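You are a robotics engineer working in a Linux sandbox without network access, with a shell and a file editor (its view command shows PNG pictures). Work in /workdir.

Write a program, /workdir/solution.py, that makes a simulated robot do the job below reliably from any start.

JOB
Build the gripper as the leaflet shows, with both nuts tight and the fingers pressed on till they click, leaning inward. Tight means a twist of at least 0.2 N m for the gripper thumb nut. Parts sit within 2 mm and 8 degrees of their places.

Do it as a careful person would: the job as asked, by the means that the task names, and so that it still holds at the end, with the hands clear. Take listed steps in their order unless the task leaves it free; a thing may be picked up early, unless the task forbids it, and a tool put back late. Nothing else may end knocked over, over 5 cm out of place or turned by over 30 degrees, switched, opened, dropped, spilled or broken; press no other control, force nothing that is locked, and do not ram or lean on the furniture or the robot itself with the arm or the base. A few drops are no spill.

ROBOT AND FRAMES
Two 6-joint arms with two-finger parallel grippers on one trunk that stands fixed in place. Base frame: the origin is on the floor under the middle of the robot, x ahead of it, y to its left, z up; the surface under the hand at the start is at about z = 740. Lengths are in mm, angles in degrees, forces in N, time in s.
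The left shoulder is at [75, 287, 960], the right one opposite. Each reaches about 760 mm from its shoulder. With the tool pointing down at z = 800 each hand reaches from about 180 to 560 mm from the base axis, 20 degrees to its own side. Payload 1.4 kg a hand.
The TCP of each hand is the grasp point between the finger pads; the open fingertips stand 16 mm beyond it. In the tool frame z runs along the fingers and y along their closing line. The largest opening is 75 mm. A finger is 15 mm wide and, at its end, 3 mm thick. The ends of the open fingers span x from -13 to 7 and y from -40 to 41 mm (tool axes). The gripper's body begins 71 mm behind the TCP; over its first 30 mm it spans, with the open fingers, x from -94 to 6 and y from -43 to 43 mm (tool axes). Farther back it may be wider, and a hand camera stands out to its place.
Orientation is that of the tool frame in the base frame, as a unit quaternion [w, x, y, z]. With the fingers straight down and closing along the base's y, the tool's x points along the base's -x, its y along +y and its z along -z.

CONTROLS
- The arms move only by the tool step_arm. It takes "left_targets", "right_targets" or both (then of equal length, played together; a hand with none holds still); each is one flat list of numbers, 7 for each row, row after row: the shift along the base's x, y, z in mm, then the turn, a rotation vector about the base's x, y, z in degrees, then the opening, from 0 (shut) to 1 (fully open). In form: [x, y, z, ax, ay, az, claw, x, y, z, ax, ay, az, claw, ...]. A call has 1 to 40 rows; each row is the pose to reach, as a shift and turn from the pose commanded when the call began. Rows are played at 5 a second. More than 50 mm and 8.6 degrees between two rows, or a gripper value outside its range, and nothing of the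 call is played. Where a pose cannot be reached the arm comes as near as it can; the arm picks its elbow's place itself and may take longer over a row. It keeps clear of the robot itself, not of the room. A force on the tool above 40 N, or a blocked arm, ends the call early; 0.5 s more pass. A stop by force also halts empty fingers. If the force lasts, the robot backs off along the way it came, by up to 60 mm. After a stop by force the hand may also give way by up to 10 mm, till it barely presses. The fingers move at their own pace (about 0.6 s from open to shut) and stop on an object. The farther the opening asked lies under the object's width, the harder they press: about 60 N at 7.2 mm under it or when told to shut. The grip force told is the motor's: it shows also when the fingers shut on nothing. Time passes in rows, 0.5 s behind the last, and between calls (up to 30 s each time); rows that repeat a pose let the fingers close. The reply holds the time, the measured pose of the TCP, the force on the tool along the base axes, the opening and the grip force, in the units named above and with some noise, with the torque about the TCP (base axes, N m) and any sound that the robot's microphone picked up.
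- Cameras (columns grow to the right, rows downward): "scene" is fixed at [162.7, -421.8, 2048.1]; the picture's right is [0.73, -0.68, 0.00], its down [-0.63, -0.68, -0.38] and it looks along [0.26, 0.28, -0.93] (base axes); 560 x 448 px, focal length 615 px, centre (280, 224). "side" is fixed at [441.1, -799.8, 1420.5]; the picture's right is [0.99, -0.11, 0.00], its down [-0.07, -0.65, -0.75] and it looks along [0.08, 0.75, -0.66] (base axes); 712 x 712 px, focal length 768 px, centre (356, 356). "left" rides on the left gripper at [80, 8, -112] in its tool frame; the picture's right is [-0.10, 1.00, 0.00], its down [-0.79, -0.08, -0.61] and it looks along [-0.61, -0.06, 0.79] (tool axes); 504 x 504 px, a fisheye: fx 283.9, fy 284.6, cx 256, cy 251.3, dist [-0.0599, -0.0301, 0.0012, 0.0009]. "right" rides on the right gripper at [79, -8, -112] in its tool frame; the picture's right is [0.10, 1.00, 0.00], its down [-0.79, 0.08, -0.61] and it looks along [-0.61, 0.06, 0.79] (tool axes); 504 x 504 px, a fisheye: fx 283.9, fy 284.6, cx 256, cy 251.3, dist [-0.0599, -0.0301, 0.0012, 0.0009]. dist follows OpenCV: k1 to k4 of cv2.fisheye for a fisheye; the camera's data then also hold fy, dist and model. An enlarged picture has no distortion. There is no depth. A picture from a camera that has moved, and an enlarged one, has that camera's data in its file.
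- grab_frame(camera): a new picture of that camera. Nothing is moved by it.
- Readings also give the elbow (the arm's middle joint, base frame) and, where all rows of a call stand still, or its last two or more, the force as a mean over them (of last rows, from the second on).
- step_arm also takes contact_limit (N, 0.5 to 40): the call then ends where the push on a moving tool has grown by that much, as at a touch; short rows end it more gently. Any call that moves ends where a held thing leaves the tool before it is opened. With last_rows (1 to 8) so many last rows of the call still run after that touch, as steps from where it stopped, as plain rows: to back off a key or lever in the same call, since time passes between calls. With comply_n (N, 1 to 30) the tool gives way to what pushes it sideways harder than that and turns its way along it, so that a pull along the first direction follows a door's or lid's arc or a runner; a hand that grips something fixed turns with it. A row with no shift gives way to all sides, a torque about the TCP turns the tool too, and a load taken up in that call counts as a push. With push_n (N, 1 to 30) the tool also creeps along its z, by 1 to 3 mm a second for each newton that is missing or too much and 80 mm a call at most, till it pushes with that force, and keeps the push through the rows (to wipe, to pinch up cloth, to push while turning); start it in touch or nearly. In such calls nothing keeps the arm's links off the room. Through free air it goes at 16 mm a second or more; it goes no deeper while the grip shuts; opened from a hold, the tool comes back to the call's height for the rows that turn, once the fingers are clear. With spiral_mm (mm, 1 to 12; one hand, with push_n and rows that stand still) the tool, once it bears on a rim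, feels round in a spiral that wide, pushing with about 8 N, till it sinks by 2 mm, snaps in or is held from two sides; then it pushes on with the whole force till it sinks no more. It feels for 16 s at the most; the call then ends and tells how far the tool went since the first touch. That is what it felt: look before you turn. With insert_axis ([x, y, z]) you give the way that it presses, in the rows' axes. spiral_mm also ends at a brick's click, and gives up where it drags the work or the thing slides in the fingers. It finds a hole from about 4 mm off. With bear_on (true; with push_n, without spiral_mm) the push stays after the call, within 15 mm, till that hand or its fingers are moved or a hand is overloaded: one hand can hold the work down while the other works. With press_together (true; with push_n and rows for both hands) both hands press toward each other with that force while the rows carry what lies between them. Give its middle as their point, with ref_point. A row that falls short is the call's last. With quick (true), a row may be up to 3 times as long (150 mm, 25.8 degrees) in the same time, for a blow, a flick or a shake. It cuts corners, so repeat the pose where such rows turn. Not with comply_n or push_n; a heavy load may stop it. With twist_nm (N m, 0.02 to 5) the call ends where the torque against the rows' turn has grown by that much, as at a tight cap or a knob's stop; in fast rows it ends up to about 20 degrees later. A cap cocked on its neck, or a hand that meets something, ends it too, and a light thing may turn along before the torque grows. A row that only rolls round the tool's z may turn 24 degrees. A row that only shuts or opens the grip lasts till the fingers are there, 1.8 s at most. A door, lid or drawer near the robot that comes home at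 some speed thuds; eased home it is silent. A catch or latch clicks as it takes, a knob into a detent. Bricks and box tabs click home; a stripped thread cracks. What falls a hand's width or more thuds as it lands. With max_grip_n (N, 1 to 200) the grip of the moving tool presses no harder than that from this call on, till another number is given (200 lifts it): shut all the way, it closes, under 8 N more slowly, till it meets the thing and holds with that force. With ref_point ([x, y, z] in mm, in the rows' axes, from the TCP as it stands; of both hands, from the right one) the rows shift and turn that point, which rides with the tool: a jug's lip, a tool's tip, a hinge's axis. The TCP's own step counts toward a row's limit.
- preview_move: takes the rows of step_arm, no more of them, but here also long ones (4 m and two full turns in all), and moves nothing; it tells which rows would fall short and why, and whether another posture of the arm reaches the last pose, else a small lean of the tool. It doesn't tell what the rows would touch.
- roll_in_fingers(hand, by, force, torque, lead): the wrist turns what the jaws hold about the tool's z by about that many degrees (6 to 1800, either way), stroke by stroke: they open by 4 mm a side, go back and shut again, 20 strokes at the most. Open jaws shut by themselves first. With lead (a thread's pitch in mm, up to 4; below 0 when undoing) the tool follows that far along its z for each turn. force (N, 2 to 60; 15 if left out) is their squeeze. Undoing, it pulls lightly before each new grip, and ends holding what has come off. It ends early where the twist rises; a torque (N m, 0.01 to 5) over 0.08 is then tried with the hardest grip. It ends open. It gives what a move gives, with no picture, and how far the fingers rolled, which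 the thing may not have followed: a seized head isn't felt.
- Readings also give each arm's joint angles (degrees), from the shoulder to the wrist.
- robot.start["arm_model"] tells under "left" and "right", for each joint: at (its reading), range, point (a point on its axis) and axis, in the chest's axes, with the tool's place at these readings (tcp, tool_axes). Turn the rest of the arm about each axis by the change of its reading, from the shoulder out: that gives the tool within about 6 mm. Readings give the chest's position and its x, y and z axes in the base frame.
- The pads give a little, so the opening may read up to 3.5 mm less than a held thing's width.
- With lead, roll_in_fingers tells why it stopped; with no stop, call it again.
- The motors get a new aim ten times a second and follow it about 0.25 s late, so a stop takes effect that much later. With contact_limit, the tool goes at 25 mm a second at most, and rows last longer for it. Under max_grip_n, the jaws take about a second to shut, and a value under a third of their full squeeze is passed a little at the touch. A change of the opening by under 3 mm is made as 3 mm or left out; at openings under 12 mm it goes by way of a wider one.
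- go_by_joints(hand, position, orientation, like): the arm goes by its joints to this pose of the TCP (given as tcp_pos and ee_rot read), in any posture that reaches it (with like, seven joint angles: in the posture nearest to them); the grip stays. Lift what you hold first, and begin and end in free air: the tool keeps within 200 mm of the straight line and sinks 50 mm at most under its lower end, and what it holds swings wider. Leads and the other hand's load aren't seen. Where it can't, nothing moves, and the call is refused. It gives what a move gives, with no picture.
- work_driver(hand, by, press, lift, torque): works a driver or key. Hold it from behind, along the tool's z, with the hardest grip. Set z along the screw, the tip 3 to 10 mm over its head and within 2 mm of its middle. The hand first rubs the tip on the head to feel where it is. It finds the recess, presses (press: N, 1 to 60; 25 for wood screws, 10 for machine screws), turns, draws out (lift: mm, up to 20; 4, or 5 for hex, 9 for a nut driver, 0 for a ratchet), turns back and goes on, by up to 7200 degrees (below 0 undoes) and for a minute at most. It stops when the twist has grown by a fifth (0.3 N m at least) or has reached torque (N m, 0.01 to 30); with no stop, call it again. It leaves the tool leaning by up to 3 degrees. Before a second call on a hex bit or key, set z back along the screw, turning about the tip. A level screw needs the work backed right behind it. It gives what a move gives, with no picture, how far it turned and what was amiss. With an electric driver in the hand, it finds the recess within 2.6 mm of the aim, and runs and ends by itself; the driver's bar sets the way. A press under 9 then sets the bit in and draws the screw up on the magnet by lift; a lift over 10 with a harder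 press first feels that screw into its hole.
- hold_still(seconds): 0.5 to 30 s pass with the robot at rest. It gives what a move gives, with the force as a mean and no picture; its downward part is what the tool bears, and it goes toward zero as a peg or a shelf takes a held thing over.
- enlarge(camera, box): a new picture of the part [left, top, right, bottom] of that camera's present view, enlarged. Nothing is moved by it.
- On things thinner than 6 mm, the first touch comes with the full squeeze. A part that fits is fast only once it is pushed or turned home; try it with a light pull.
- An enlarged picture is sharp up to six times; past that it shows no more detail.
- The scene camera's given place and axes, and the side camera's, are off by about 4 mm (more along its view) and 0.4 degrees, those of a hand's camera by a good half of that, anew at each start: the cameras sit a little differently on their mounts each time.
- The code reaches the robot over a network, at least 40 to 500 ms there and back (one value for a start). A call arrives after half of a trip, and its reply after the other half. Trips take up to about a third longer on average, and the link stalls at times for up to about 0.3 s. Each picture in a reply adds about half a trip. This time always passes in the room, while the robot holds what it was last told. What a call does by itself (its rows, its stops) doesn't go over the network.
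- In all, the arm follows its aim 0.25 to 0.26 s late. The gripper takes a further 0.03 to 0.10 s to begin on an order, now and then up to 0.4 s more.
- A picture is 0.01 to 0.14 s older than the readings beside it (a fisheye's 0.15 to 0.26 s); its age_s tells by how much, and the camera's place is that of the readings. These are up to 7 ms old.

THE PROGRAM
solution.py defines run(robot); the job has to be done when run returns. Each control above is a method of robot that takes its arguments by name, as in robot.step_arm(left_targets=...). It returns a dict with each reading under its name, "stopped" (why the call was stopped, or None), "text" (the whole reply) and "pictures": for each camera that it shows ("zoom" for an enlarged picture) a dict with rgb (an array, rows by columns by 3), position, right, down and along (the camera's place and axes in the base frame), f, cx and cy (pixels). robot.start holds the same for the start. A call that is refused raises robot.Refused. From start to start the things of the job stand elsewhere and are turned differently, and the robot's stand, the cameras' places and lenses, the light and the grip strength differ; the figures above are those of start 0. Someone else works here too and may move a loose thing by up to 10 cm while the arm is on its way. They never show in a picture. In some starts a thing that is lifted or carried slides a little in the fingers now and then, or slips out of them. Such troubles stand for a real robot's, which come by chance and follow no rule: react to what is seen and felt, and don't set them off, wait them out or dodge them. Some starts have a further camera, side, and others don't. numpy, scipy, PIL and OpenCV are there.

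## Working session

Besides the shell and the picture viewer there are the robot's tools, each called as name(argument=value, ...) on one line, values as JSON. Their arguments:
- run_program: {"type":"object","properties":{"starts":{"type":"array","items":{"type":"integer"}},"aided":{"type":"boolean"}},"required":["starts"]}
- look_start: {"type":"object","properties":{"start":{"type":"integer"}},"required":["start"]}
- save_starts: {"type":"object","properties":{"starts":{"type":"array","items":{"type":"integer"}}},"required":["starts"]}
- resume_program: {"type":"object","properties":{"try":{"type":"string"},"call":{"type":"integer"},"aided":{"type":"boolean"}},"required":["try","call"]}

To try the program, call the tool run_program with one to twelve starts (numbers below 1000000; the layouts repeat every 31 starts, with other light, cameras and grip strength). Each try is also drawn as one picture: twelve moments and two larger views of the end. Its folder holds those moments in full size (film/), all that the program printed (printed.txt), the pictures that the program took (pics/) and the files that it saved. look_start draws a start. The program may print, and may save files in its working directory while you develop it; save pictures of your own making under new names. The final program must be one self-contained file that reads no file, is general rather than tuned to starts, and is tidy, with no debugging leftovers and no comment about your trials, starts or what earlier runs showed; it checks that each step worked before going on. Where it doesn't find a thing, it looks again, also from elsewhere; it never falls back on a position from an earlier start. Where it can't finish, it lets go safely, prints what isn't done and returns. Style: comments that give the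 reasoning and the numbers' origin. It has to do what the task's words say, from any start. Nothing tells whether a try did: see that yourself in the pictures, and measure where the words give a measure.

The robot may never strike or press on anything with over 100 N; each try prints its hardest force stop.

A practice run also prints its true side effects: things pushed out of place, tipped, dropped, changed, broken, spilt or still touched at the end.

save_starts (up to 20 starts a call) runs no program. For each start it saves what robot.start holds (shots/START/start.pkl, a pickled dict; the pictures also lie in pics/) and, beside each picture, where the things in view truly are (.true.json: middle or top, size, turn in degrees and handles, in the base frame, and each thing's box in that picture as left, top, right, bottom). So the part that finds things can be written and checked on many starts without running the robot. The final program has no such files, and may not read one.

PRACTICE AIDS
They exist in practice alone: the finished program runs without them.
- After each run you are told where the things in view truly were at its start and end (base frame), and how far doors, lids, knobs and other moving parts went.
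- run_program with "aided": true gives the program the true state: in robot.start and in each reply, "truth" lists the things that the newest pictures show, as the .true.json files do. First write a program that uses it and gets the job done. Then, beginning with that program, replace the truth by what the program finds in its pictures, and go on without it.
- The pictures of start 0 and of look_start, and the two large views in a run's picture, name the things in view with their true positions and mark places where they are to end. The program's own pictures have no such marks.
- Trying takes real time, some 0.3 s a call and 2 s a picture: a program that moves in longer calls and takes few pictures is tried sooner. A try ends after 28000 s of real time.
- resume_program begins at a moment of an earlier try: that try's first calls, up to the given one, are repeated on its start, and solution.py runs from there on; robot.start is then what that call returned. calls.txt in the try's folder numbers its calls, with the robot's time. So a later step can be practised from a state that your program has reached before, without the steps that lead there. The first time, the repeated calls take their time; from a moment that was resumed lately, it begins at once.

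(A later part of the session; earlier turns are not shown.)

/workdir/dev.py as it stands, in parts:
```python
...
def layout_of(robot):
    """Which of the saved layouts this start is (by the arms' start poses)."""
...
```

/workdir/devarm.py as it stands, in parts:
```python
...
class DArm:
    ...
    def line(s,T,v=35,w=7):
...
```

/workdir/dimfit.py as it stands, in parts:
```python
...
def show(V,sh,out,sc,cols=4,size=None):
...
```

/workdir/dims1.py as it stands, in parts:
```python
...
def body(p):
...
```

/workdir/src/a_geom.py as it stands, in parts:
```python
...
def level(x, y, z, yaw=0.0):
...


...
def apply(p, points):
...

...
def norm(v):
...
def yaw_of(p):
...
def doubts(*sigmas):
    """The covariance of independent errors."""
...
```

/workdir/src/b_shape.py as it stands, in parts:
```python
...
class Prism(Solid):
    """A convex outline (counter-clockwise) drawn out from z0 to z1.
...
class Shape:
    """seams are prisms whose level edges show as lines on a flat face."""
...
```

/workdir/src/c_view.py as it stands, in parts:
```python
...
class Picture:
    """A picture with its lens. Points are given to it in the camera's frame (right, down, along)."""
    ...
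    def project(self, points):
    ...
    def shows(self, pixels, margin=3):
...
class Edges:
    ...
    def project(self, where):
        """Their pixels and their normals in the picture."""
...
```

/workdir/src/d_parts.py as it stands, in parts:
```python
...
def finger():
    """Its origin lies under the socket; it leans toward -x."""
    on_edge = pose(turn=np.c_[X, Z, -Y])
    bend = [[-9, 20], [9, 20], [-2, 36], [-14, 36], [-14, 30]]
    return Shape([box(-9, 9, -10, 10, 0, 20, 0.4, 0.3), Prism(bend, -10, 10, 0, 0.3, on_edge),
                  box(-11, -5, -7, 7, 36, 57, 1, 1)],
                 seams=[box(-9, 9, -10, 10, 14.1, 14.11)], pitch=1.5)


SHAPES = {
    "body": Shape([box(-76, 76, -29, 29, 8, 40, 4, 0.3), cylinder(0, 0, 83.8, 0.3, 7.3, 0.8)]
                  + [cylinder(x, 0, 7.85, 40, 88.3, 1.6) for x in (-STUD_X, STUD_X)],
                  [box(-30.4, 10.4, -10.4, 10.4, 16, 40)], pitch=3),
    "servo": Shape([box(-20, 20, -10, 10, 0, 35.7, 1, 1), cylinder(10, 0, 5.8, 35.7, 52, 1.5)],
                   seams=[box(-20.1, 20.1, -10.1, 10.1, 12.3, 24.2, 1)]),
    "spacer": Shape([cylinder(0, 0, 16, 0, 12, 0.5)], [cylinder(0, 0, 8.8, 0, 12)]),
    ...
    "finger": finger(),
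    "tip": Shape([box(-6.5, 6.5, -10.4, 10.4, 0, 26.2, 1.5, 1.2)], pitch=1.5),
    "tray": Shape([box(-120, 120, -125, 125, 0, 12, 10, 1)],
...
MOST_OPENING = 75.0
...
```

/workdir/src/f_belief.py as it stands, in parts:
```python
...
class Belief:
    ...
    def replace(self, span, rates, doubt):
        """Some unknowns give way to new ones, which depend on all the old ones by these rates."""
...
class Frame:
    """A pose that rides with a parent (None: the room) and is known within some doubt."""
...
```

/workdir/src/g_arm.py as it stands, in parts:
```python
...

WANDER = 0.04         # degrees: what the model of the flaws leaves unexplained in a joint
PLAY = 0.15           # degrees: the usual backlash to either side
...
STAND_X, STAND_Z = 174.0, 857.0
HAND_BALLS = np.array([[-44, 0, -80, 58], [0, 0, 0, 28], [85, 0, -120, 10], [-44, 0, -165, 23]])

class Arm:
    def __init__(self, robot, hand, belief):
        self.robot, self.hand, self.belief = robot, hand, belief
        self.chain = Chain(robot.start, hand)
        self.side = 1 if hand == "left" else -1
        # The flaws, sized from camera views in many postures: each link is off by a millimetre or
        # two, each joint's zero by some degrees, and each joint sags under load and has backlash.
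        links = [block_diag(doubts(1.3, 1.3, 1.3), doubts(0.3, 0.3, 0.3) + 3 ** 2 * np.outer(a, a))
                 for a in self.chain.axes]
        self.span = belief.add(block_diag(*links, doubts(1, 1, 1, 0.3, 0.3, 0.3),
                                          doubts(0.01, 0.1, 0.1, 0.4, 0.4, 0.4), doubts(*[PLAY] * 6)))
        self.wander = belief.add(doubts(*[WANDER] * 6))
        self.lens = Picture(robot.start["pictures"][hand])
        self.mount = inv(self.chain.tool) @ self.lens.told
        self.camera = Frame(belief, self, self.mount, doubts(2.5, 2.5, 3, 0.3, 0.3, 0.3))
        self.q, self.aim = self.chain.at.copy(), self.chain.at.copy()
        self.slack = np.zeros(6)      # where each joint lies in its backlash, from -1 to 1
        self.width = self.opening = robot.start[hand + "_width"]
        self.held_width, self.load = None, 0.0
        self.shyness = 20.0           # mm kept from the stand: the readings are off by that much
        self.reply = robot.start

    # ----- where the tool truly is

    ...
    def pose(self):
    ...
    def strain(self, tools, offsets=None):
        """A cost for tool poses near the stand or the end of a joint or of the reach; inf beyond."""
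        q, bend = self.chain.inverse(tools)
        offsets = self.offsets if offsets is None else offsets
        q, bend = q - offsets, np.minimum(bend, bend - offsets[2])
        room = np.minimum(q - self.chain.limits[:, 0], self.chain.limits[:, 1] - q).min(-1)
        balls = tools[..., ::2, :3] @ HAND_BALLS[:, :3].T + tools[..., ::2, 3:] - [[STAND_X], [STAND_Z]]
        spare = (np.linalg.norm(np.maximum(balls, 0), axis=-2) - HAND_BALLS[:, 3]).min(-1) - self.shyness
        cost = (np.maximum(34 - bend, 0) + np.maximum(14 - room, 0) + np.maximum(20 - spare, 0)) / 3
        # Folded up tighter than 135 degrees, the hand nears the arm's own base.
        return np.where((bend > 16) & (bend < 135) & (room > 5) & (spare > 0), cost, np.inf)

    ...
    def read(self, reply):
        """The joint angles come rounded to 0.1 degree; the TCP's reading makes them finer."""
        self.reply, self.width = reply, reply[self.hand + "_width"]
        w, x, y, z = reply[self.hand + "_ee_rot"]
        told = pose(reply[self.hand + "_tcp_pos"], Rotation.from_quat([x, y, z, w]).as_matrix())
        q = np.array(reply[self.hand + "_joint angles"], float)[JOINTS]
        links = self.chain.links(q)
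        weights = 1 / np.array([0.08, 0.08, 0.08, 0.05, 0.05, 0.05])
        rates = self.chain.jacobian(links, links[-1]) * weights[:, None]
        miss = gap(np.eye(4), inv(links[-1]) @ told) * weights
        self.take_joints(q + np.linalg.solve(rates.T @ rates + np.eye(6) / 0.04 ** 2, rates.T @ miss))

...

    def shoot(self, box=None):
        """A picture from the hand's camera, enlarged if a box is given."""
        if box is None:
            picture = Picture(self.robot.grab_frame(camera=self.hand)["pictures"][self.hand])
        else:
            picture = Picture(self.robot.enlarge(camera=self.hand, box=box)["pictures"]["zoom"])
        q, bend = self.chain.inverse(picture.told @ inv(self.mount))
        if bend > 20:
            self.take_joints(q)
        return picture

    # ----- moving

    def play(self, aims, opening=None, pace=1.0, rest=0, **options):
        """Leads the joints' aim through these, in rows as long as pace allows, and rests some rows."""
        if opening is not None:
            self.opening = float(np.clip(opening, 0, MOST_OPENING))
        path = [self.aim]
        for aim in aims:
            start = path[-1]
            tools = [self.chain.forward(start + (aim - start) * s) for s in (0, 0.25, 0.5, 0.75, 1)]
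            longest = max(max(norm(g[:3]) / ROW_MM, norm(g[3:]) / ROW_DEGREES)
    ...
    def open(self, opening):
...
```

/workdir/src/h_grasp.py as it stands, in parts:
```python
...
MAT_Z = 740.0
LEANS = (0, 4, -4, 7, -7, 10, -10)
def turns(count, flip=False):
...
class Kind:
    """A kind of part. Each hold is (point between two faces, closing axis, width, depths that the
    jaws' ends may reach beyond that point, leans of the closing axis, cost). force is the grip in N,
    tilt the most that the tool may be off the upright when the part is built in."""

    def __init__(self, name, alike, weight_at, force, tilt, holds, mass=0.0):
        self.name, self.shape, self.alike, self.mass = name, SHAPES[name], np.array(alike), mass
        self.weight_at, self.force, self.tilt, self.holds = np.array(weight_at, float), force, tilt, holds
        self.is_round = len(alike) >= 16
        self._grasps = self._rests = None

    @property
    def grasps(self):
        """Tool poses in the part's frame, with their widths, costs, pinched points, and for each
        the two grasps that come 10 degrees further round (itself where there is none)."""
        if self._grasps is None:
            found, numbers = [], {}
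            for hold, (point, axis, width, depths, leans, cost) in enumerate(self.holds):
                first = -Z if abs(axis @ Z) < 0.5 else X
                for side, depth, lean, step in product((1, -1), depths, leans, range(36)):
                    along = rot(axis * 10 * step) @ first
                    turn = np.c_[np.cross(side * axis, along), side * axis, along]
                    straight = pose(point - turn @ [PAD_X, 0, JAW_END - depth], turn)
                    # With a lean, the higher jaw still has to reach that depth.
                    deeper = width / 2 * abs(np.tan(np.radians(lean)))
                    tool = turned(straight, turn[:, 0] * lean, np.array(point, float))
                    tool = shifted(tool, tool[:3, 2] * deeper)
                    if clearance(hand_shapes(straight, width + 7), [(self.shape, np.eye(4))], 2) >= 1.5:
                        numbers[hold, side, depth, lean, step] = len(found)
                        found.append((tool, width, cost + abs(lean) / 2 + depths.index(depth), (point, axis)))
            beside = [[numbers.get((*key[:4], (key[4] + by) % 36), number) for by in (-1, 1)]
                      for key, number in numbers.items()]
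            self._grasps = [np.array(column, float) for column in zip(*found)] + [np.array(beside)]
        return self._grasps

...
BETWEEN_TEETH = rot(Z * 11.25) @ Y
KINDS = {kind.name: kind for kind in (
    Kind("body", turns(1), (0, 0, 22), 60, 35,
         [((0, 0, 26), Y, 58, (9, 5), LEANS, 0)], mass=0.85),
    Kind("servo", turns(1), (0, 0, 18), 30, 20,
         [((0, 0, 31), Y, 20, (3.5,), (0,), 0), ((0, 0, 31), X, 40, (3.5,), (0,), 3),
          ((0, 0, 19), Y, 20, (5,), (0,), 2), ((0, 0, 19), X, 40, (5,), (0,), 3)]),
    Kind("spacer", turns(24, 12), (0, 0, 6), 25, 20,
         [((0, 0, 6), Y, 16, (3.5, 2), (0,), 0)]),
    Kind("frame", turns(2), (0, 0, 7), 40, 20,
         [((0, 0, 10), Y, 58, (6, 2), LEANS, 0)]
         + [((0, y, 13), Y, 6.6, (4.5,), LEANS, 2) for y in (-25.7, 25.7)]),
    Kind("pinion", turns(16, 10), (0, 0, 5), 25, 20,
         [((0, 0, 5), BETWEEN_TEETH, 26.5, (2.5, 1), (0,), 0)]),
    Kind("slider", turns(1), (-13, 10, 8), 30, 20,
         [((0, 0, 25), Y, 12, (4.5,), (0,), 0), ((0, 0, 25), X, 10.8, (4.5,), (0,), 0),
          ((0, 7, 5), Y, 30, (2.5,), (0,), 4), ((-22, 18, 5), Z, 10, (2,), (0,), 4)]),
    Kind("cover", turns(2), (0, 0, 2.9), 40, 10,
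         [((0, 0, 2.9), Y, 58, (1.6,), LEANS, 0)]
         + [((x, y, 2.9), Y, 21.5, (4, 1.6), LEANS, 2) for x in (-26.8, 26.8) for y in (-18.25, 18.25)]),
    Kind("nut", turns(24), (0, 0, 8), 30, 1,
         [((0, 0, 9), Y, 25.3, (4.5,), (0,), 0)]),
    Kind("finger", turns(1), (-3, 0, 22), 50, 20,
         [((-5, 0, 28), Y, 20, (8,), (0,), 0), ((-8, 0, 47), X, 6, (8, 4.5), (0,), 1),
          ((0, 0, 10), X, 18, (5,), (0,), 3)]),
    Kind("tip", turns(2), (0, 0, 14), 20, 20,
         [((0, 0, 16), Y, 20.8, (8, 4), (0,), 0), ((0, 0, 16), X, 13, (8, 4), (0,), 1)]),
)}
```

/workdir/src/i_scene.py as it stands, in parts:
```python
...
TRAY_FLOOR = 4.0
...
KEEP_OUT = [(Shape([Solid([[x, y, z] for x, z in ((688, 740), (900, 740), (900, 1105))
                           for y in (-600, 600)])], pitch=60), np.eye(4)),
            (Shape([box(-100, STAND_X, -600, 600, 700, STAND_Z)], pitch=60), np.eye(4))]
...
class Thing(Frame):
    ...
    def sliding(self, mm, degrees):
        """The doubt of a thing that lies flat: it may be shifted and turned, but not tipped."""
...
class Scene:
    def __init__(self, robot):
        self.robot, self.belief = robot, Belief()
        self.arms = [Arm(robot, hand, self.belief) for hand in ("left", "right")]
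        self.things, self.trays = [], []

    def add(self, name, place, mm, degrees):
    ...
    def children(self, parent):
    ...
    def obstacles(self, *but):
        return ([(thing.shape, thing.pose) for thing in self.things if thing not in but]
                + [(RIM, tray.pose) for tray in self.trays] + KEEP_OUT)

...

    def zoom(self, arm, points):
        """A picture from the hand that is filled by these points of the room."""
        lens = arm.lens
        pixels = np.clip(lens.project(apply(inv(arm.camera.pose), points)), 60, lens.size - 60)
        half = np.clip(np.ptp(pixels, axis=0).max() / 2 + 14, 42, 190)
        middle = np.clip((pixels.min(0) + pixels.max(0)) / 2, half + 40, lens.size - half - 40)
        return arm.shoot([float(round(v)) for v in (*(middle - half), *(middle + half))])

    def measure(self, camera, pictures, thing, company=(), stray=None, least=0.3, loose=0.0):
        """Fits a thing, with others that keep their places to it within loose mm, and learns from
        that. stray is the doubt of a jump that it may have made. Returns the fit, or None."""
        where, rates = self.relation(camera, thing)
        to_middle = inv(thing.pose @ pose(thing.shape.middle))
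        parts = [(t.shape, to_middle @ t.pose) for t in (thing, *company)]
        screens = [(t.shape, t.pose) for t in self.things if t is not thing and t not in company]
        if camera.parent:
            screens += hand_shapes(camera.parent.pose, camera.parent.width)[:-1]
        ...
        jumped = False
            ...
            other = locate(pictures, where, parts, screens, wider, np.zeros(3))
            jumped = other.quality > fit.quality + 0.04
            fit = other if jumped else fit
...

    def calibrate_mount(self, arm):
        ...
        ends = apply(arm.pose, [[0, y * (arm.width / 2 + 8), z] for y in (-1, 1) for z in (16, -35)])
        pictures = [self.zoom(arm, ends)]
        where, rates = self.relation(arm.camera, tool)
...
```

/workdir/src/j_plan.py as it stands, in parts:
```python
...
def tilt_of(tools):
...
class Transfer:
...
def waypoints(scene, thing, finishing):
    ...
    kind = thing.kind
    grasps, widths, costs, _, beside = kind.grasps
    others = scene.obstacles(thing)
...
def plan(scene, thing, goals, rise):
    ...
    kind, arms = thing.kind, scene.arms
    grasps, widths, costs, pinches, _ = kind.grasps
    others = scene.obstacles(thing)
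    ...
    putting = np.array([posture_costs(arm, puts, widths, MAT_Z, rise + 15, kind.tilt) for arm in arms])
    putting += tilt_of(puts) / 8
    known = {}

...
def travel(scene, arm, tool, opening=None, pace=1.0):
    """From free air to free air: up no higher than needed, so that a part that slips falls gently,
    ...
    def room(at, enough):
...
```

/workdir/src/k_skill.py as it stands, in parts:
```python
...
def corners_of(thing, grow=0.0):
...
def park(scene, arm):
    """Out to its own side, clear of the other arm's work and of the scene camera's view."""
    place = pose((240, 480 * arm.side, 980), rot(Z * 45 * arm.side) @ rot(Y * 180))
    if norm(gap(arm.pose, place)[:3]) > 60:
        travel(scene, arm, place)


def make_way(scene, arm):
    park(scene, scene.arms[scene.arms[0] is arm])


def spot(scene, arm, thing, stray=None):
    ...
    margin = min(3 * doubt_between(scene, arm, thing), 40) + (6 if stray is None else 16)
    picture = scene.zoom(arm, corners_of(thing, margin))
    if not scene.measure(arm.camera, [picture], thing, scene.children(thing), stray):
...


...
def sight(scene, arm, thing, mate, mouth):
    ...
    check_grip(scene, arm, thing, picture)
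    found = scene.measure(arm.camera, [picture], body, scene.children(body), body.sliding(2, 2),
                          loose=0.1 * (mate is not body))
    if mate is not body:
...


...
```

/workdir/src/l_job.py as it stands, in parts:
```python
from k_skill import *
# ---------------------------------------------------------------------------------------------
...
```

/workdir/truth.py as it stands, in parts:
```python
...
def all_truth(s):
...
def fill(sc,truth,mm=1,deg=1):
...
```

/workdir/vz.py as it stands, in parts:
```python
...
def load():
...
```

```bash
cd /workdir && python - <<'E'
def sub(f,a,b,n=1):
    s=open(f).read(); assert a in s,(f,a); open(f,'w').write(s.replace(a,b) if n==0 else s.replace(a,b,n))
# parts
sub('src/d_parts.py','''    return Shape([box(-9, 9, -10, 10, 0, 20, 0.4, 0.3), Prism(bend, -10, 10, 0, 0.3, on_edge),
                  box(-11, -5, -7, 7, 36, 57, 1, 1)],
                 seams=[box(-9, 9, -10, 10, 14.1, 14.11)], pitch=1.5)
''','''    return Shape([box(-9, 9, -10, 10, 0, 20, 0.4, 0.3), Prism(bend, -10, 10, 0, 0.3, on_edge),
                  box(-11, -5, -7, 7, 36, 57, 1, 1)], [box(-5.8, 5.8, -6.4, 6.4, 0, 14)],
                 [box(-9, 9, -10, 10, 14.1, 14.11)], pitch=1.5)


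def tip():
    """Ribs stand out of its wide faces, and a groove runs round under its top."""
    return Shape([box(-6.55, 6.55, -10.5, 10.5, 0, 26, 1.6, 1.6),
                  box(-6.8, 6.8, -8.3, 8.3, 3.5, 23.4, 1.15, 1.15)], [box(-3.3, 3.3, -7.3, 7.3, 0, 22)],
                 [box(-6.55, 6.55, -10.5, 10.5, 22.8, 22.81, 1.6)], pitch=1.5)
''')
sub('src/d_parts.py','''    "tip": Shape([box(-6.5, 6.5, -10.4, 10.4, 0, 26.2, 1.5, 1.2)], pitch=1.5),''','''    "tip": tip(),''')
# arm
sub('src/g_arm.py','''        self.reply = robot.start

''','''        self.reply, self.heard = robot.start, []
        self.set_park(0.0)

    def set_park(self, aside):
        """It waits over the mat, with the hand so many mm to the outside of its shoulder."""
        turn = rot(Z * self.side * np.degrees(np.arcsin(aside / PARK_RADIUS)))
        self.parked = pose(self.chain.shoulder * [1, 1, 0] + turn @ [PARK_RADIUS, 0, 990], turn @ rot(Y * 180))

''')
sub('src/g_arm.py','''HAND_BALLS =''','''PARK_RADIUS = 230.0
HAND_BALLS =''')
sub('src/g_arm.py','''        return np.where((bend > 16) & (bend < 135) & (room > 5) & (spare > 0), cost, np.inf)''',
'''        # A hand with its wrist takes up some 105 mm to all sides of its TCP.
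        apart = np.linalg.norm(tools[..., :2, 3] - self.other.parked[:2, 3], axis=-1)
        return np.where((bend > 16) & (bend < 135) & (room > 5) & (spare > 0) & (apart > 230), cost, np.inf)''')
sub('src/g_arm.py','''        self.reply, self.width = reply, reply[self.hand + "_width"]
''','''        self.reply, self.width = reply, reply[self.hand + "_width"]
        self.heard += [line for line in reply["text"].splitlines() if line.startswith("heard")]
''')
sub('src/g_arm.py','''        self.width = self.opening = robot.start[hand + "_width"]''','''        self.width = self.opening = min(robot.start[hand + "_width"], MOST_OPENING)''')
sub('src/g_arm.py','''    def shoot(self, box=None):
        """A picture from the hand's camera, enlarged if a box is given."""
        if box is None:
            picture = Picture(self.robot.grab_frame(camera=self.hand)["pictures"][self.hand])
        else:
            picture = Picture(self.robot.enlarge(camera=self.hand, box=box)["pictures"]["zoom"])
        q, bend''','''    def shoot(self, box=None):
        picture = take_picture(self.robot, self.hand, box)
        q, bend''')
sub('src/g_arm.py','''        return picture

    # ----- moving''','''        return picture

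    def zoom(self, points):
        """A picture that is filled by these points of the room. From row 345 down the camera sees
        only its own hand, and near its rim the lens gives no enlargement."""
        size = self.lens.size
        pixels = np.clip(self.lens.project(apply(inv(self.camera.pose), points)), 60, (size[0] - 60, 345))
        half = np.clip(np.ptp(pixels, axis=0).max() / 2 + 14, 42, 190)
        middle = np.clip((pixels.min(0) + pixels.max(0)) / 2, half + 40, size - half - 40)
        return self.shoot(np.r_[middle - half, middle + half])

    # ----- moving''')
sub('src/g_arm.py','''WANDER = 0.04 ''','''def take_picture(robot, camera, box=None):
    if box is None:
        return Picture(robot.grab_frame(camera=camera)["pictures"][camera])
    return Picture(robot.enlarge(camera=camera, box=[float(round(v)) for v in box])["pictures"]["zoom"])


class Onlooker:
    """A camera that is fixed in the room."""

    def __init__(self, robot, name, belief):
        self.robot, self.name, self.lens = robot, name, Picture(robot.start["pictures"][name])
        self.camera = Frame(belief, None, self.lens.told, doubts(4, 4, 8, 0.4, 0.4, 0.4))

    def shoot(self, box=None):
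        return take_picture(self.robot, self.name, box)

    def zoom(self, points):
        size = self.lens.size
        pixels = self.lens.project(apply(inv(self.camera.pose), points))
        half = size / 2 * np.clip((np.ptp(pixels, axis=0) / size).max(), 1 / 6, 1)
        middle = np.clip((pixels.min(0) + pixels.max(0)) / 2, half, size - half)
        return self.shoot(np.r_[middle - half, middle + half])


WANDER = 0.04 ''')
# scene
s=open('src/i_scene.py').read()
a=s.index('    def zoom(self, arm, points):'); b=s.index('    def measure(')
open('src/i_scene.py','w').write(s[:a]+s[b:])
sub('src/i_scene.py','self.zoom(arm, ends)','arm.zoom(ends)')
sub('src/i_scene.py','''        self.things, self.trays = [], []
''','''        self.arms[0].other, self.arms[1].other = self.arms[::-1]
        self.onlookers = [Onlooker(robot, name, self.belief)
                          for name in ("scene", "side") if name in robot.start["pictures"]]
        self.things, self.trays, self.fixtures = [], [], list(KEEP_OUT)
''')
sub('src/i_scene.py','+ KEEP_OUT)','+ self.fixtures)')
sub('src/i_scene.py','other.quality > fit.quality + 0.04','other.quality > fit.quality + 0.03 + 3 / max(other.count, 1)')
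import re
for f in ('src/k_skill.py','src/l_job.py'):
    s=open(f).read(); s=s.replace('scene.zoom(arm, ','arm.zoom('); open(f,'w').write(s)
sub('src/k_skill.py','''    place = pose((240, 480 * arm.side, 980), rot(Z * 45 * arm.side) @ rot(Y * 180))
    if norm(gap(arm.pose, place)[:3]) > 60:
        travel(scene, arm, place)


def make_way(scene, arm):
    park(scene, scene.arms[scene.arms[0] is arm])
''','''    if norm(gap(arm.pose, arm.parked)[:3]) > 40:
        travel(scene, arm, arm.parked)
''')
for f in ('src/k_skill.py','src/l_job.py'): sub(f,'make_way(scene, arm)','park(scene, arm.other)',0)
sub('src/k_skill.py','''scene.children(body), body.sliding(2, 2),
                          loose=0.1 * (mate is not body))''','''scene.children(body),
                          loose=0.1 * (mate is not body))''')
# grasps
sub('src/h_grasp.py','''    tilt the most that the tool may be off the upright when the part is built in."""

    def __init__(self, name, alike, weight_at, force, tilt, holds, mass=0.0):
        self.name, self.shape, self.alike, self.mass = name, SHAPES[name], np.array(alike), mass
        self.weight_at, self.force, self.tilt, self.holds = np.array(weight_at, float), force, tilt, holds
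''','''    tilt the most that the tool may be off the upright when the part is built in. The lesser holds
    are off its middle or weak, and only serve to move it."""

    def __init__(self, name, alike, weight_at, force, tilt, holds, lesser=(), mass=0.0):
        self.name, self.shape, self.alike, self.mass = name, SHAPES[name], np.array(alike), mass
        self.weight_at, self.force, self.tilt = np.array(weight_at, float), force, tilt
        self.holds, self.firm = holds + list(lesser), len(holds)
''')
sub('src/h_grasp.py','''with their widths, costs, pinched points, and for each
        the two grasps''','''with their widths, costs, pinched points, firmness, and
        for each the two grasps''')
sub('src/h_grasp.py','''depths.index(depth), (point, axis)))''','''depths.index(depth),
                                      (point, axis), hold < self.firm))''')
s=open('src/h_grasp.py').read(); a=s.index('KINDS = {')
s=s[:a]+'''KINDS = {kind.name: kind for kind in (
    Kind("body", turns(1), (0, 0, 22), 60, 35,
         [((0, 0, 26), Y, 58, (9, 5), LEANS, 0)], mass=0.85),
    Kind("servo", turns(1), (0, 0, 18), 30, 20,
         [((0, 0, 31), Y, 20, (3.5,), (0,), 0), ((0, 0, 31), X, 40, (3.5,), (0,), 3)],
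         [((0, 0, 19), Y, 20, (5,), (0,), 2), ((0, 0, 19), X, 40, (5,), (0,), 3)]),
    Kind("spacer", turns(24, 12), (0, 0, 6), 25, 20,
         [((0, 0, 6), Y, 16, (3.5, 2), (0,), 0)]),
    Kind("frame", turns(2), (0, 0, 7), 40, 20,
         [((0, 0, 10), Y, 58, (6, 2), LEANS, 0)],
         [((0, y, 13), Y, 6.6, (4.5,), LEANS, 2) for y in (-25.7, 25.7)]),
    Kind("pinion", turns(16, 10), (0, 0, 5), 25, 20,
         [((0, 0, 5), BETWEEN_TEETH, 26.5, (2.5, 1), (0,), 0)]),
    Kind("slider", turns(1), (-13, 10, 8), 30, 20,
         [((0, 0, 25), Y, 12, (4.5,), (0,), 0), ((0, 0, 25), X, 10.8, (4.5,), (0,), 0)],
         [((0, 7, 5), Y, 30, (2.5,), (0,), 4), ((-22, 18, 5), Z, 10, (2,), (0,), 4)]),
    Kind("cover", turns(2), (0, 0, 2.9), 40, 10,
         [((0, 0, 2.9), Y, 58, (1.6,), LEANS, 0)],
         [((x, y, 2.9), Y, 21.5, (4, 1.6), LEANS, 2) for x in (-26.8, 26.8) for y in (-18.25, 18.25)]),
    Kind("nut", turns(24), (0, 0, 8), 30, 1,
         [((0, 0, 9), Y, 25.3, (4.5,), (0,), 0)]),
    Kind("finger", turns(1), (-3, 0, 22), 50, 20,
         [((-5, 0, 28), Y, 20, (8,), (0,), 0)],
         [((-8, 0, 47), X, 6, (8, 4.5), (0,), 1), ((0, 0, 10), X, 18, (5,), (0,), 3)]),
    Kind("tip", turns(2), (0, 0, 14), 20, 20,
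         [((0, 0, 16), Y, 21, (8, 4), (0,), 0), ((0, 0, 16), X, 13, (8, 4), (0,), 3)]),
)}
'''
open('src/h_grasp.py','w').write(s)
sub('src/j_plan.py','grasps, widths, costs, _, beside = kind.grasps','grasps, widths, costs, _, _, beside = kind.grasps')
sub('src/j_plan.py','grasps, widths, costs, pinches, _ = kind.grasps','grasps, widths, costs, pinches, firm, _ = kind.grasps')
sub('src/j_plan.py','putting += tilt_of(puts) / 8','putting += np.where(firm, tilt_of(puts) / 8, np.inf)')
E
cat > src/l_find.py <<'E'
from k_skill import *
# ---------------------------------------------------------------------------------------------
# Finding things anew: by their colours and outlines in a view of the table from above, and then
# by their edges
# ---------------------------------------------------------------------------------------------
class TopView:
    """Pictures of one camera, thrown onto the table's plane. Rows run along x, columns along y."""

    def __init__(self, camera, pictures, low, high, pitch):
        self.eye, self.low, self.pitch = camera[:3, 3], np.array(low, float), pitch
        cells = np.stack(np.meshgrid(*(np.arange(n) for n in (high - self.low) / pitch), indexing="ij"), -1)
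        self.points = self.point(cells)
        self.rgb, self.seen = np.zeros(self.points.shape, np.float32), np.zeros(cells.shape[:2], bool)
        ahead = apply(inv(camera), self.points)
        for picture in pictures:
            pixels = picture.project(ahead)
            shown = picture.shows(pixels, 0) & (ahead[..., 2] > 20)
            smooth = cv2.GaussianBlur(picture.rgb.astype(np.float32), (0, 0), 0.7)
            self.rgb[shown] = cv2.remap(smooth, pixels.astype(np.float32), None, cv2.INTER_LINEAR)[shown]
            self.seen |= shown
        # The mat is green; all else here is grey or has at least as much red as green, or is blue.
        r, g, b = np.moveaxis(self.rgb + 1, -1, 0)
        self.is_mat = self.seen & (g - r > 0.08 * (r + g + b)) & (b < 1.3 * g)

    def point(self, cell):
        flat = self.low + self.pitch * np.asarray(cell, float)
        return np.concatenate([flat, np.full(flat.shape[:-1] + (1,), MAT_Z + TRAY_FLOOR)], -1)

    def cells(self, points):
        """Where points of the room show."""
        flat = self.eye[:2] + (points[:, :2] - self.eye[:2]) * (
            (self.eye[2] - MAT_Z - TRAY_FLOOR) / (self.eye[2] - points[:, 2:]))
        return (flat - self.low) / self.pitch


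def guess_trays(onlooker, picture):
    """The two places where a tray's outline is best filled with something else and ringed by mat."""
    view = TopView(onlooker.camera.pose, [picture], (250, -800), (850, 800), 4.0)
    other = (view.seen * (1 - 2.0 * view.is_mat)).astype(np.float32)
    offsets = np.stack(np.meshgrid(*[np.arange(-38, 39) * view.pitch] * 2, indexing="ij"), -1)
    yaws, scores = np.arange(-99, -80, 3.0), []
    for yaw in yaws:
        outside = (np.abs(offsets @ rot(Z * yaw)[:2, :2]) - SHAPES["tray"].half[:2]).max(-1)
        pattern = np.where(np.abs(outside) < 14, -np.sign(outside), 0.2 * (outside < 0))
        scores.append(cv2.filter2D(other, -1, pattern.astype(np.float32), borderType=cv2.BORDER_CONSTANT))
    # The trays stand on the mat between the robot's stand and the leaflet.
    scores, places = np.array(scores) - 1e4 * (np.abs(view.points[..., 0] - 500) > 130), []
    for _ in range(2):
        k, *cell = np.unravel_index(scores.argmax(), scores.shape)
        places.append(level(*view.point(cell)[:2], MAT_Z, yaws[k]))
        scores[:, np.linalg.norm(view.points - view.point(cell), axis=-1) < 400] = -1e5
    return sorted(places, key=lambda place: -place[1, 3])
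E
git mv 2>/dev/null; mv src/l_job.py src/m_job.py; sed -i 's/^from k_skill import \*/from l_find import */' src/m_job.py
cat > t8.py <<'E'
from dev import *
class R: pass
for s in range(31):
    r=R(); r.start=pickle.load(open('shots/%d/start.pkl'%s,'rb')); sc=Scene(r); o=sc.onlookers[0]
    g=guess_trays(o,o.lens); out=''
    for t in TR.all_truth(s):
        if 'tray' in t['name']:
            p=g['finger' in t['name']]; out+=' err %s %.0f'%((p[:2,3]-t['centre'][:2]).round(),yaw_of(p)-t['yaw'])
    print(s,g[0][:2,3],g[1][:2,3],'sep',g[0][1,3]-g[1][1,3],out)
E
python t8.py
```

```text
0 [562. 160.] [ 554. -344.] sep 504.0  err [7. 6.] 1
1 [558. 152.] [ 558. -340.] sep 492.0  err [8. 7.] 0
2 [550. 200.] [ 554. -292.] sep 492.0  err [4. 3.] 0
3 [570. 160.] [ 574. -340.] sep 500.0  err [13.  6.] -1
4 [566. 236.] [ 558. -256.] sep 492.0  err [  8. -11.] 0
5 [554. 248.] [ 558. -240.] sep 488.0  err [ 1. -1.] -1
6 [554. 136.] [ 554. -356.] sep 492.0  err [  4. -11.] 0
7 [538. 296.] [ 542. -196.] sep 492.0  err [-8. -1.] 0
8 [534. 252.] [ 534. -236.] sep 488.0  err [-16.   9.] 0
9 [538. 248.] [ 538. -244.] sep 492.0  err [-12.   1.] 0
10 [554. 240.] [ 550. -256.] sep 496.0  err [ 4. -5.] 0
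11 [550. 240.] [ 550. -252.] sep 492.0  err [ 0. -7.] 0
12 [550. 196.] [ 554. -300.] sep 496.0  err [-3. -1.] -1
13 [546. 196.] [ 546. -300.] sep 496.0  err [-4. -5.] 0
14 [538. 248.] [ 538. -244.] sep 492.0  err [-12.   3.] 0
15 [558. 232.] [ 554. -260.] sep 492.0  err [  4. -15.] 0
16 [538. 192.] [ 538. -296.] sep 488.0  err [-12.  -1.] 0
17 [558. 248.] [ 554. -244.] sep 492.0  err [4. 1.] 0
18 [550. 252.] [ 550. -236.] sep 488.0  err [0. 7.] 0
19 [558. 344.] [ 554. -144.] sep 488.0  err [ 8. -1.] 0
20 [546. 252.] [ 542. -240.] sep 492.0  err [-8.  5.] 0
21 [546. 236.] [ 550. -252.] sep 488.0  err [-4. -9.] 0
22 [554. 196.] [ 554. -296.] sep 492.0  err [4. 1.] 0
23 [550. 240.] [ 550. -248.] sep 488.0  err [-4. -2.] 1
24 [562. 252.] [ 558. -240.] sep 492.0  err [12.  7.] 0
25 [554. 144.] [ 554. -352.] sep 496.0  err [ 4. -1.] 0
26 [546. 140.] [ 546. -348.] sep 488.0  err [-4. -5.] 0
27 [550. 256.] [ 550. -232.] sep 488.0  err [ 0. 11.] 0
28 [558. 200.] [ 554. -300.] sep 500.0  err [ 4. -5.] 0
29 [554. 152.] [ 550. -344.] sep 496.0  err [4. 7.] 0
30 [558. 292.] [ 570. -200.] sep 492.0  err [ 8. -3.] 0
```

```bash
cd /workdir && cat > solution.py <<'E'
import sys; sys.path.insert(0,'/workdir')
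from dev import *
@guarded
def run(robot):
    sc=Scene(robot); o=sc.onlookers[0]; g=guess_trays(o,o.lens); y0=(g[0][1,3]+g[1][1,3])/2
    for p in g: sc.add('tray',p,5,2)
    for arm in sc.arms:
        arm.set_park(np.clip(arm.side*y0+450-287,40,175)); park(sc,arm)
    out={'wide':o.shoot(),'tiles':[],'zooms':[],'hand':[],'trays':g,'layout':layout_of(robot)}
    s=o.lens.size/3
    for i,j in product(range(3),repeat=2): out['tiles'].append(o.shoot(np.r_[s*[i,j],s*[i+1,j+1]]))
    TR.fill(sc,TR.all_truth(out['layout']))
    for t in sc.things: out['zooms'].append(o.zoom(corners_of(t,35)))
    for arm,tray in zip(sc.arms,g):
        travel(sc,arm,pose((430,0.8*tray[1,3],930),rot(Y*170))); out['hand'].append(arm.shoot()); park(sc,arm)
    out['start']={k:v for k,v in robot.start.items()}
    pickle.dump(out,open('data.pkl','wb'))
E
```

```text
(no output)
```

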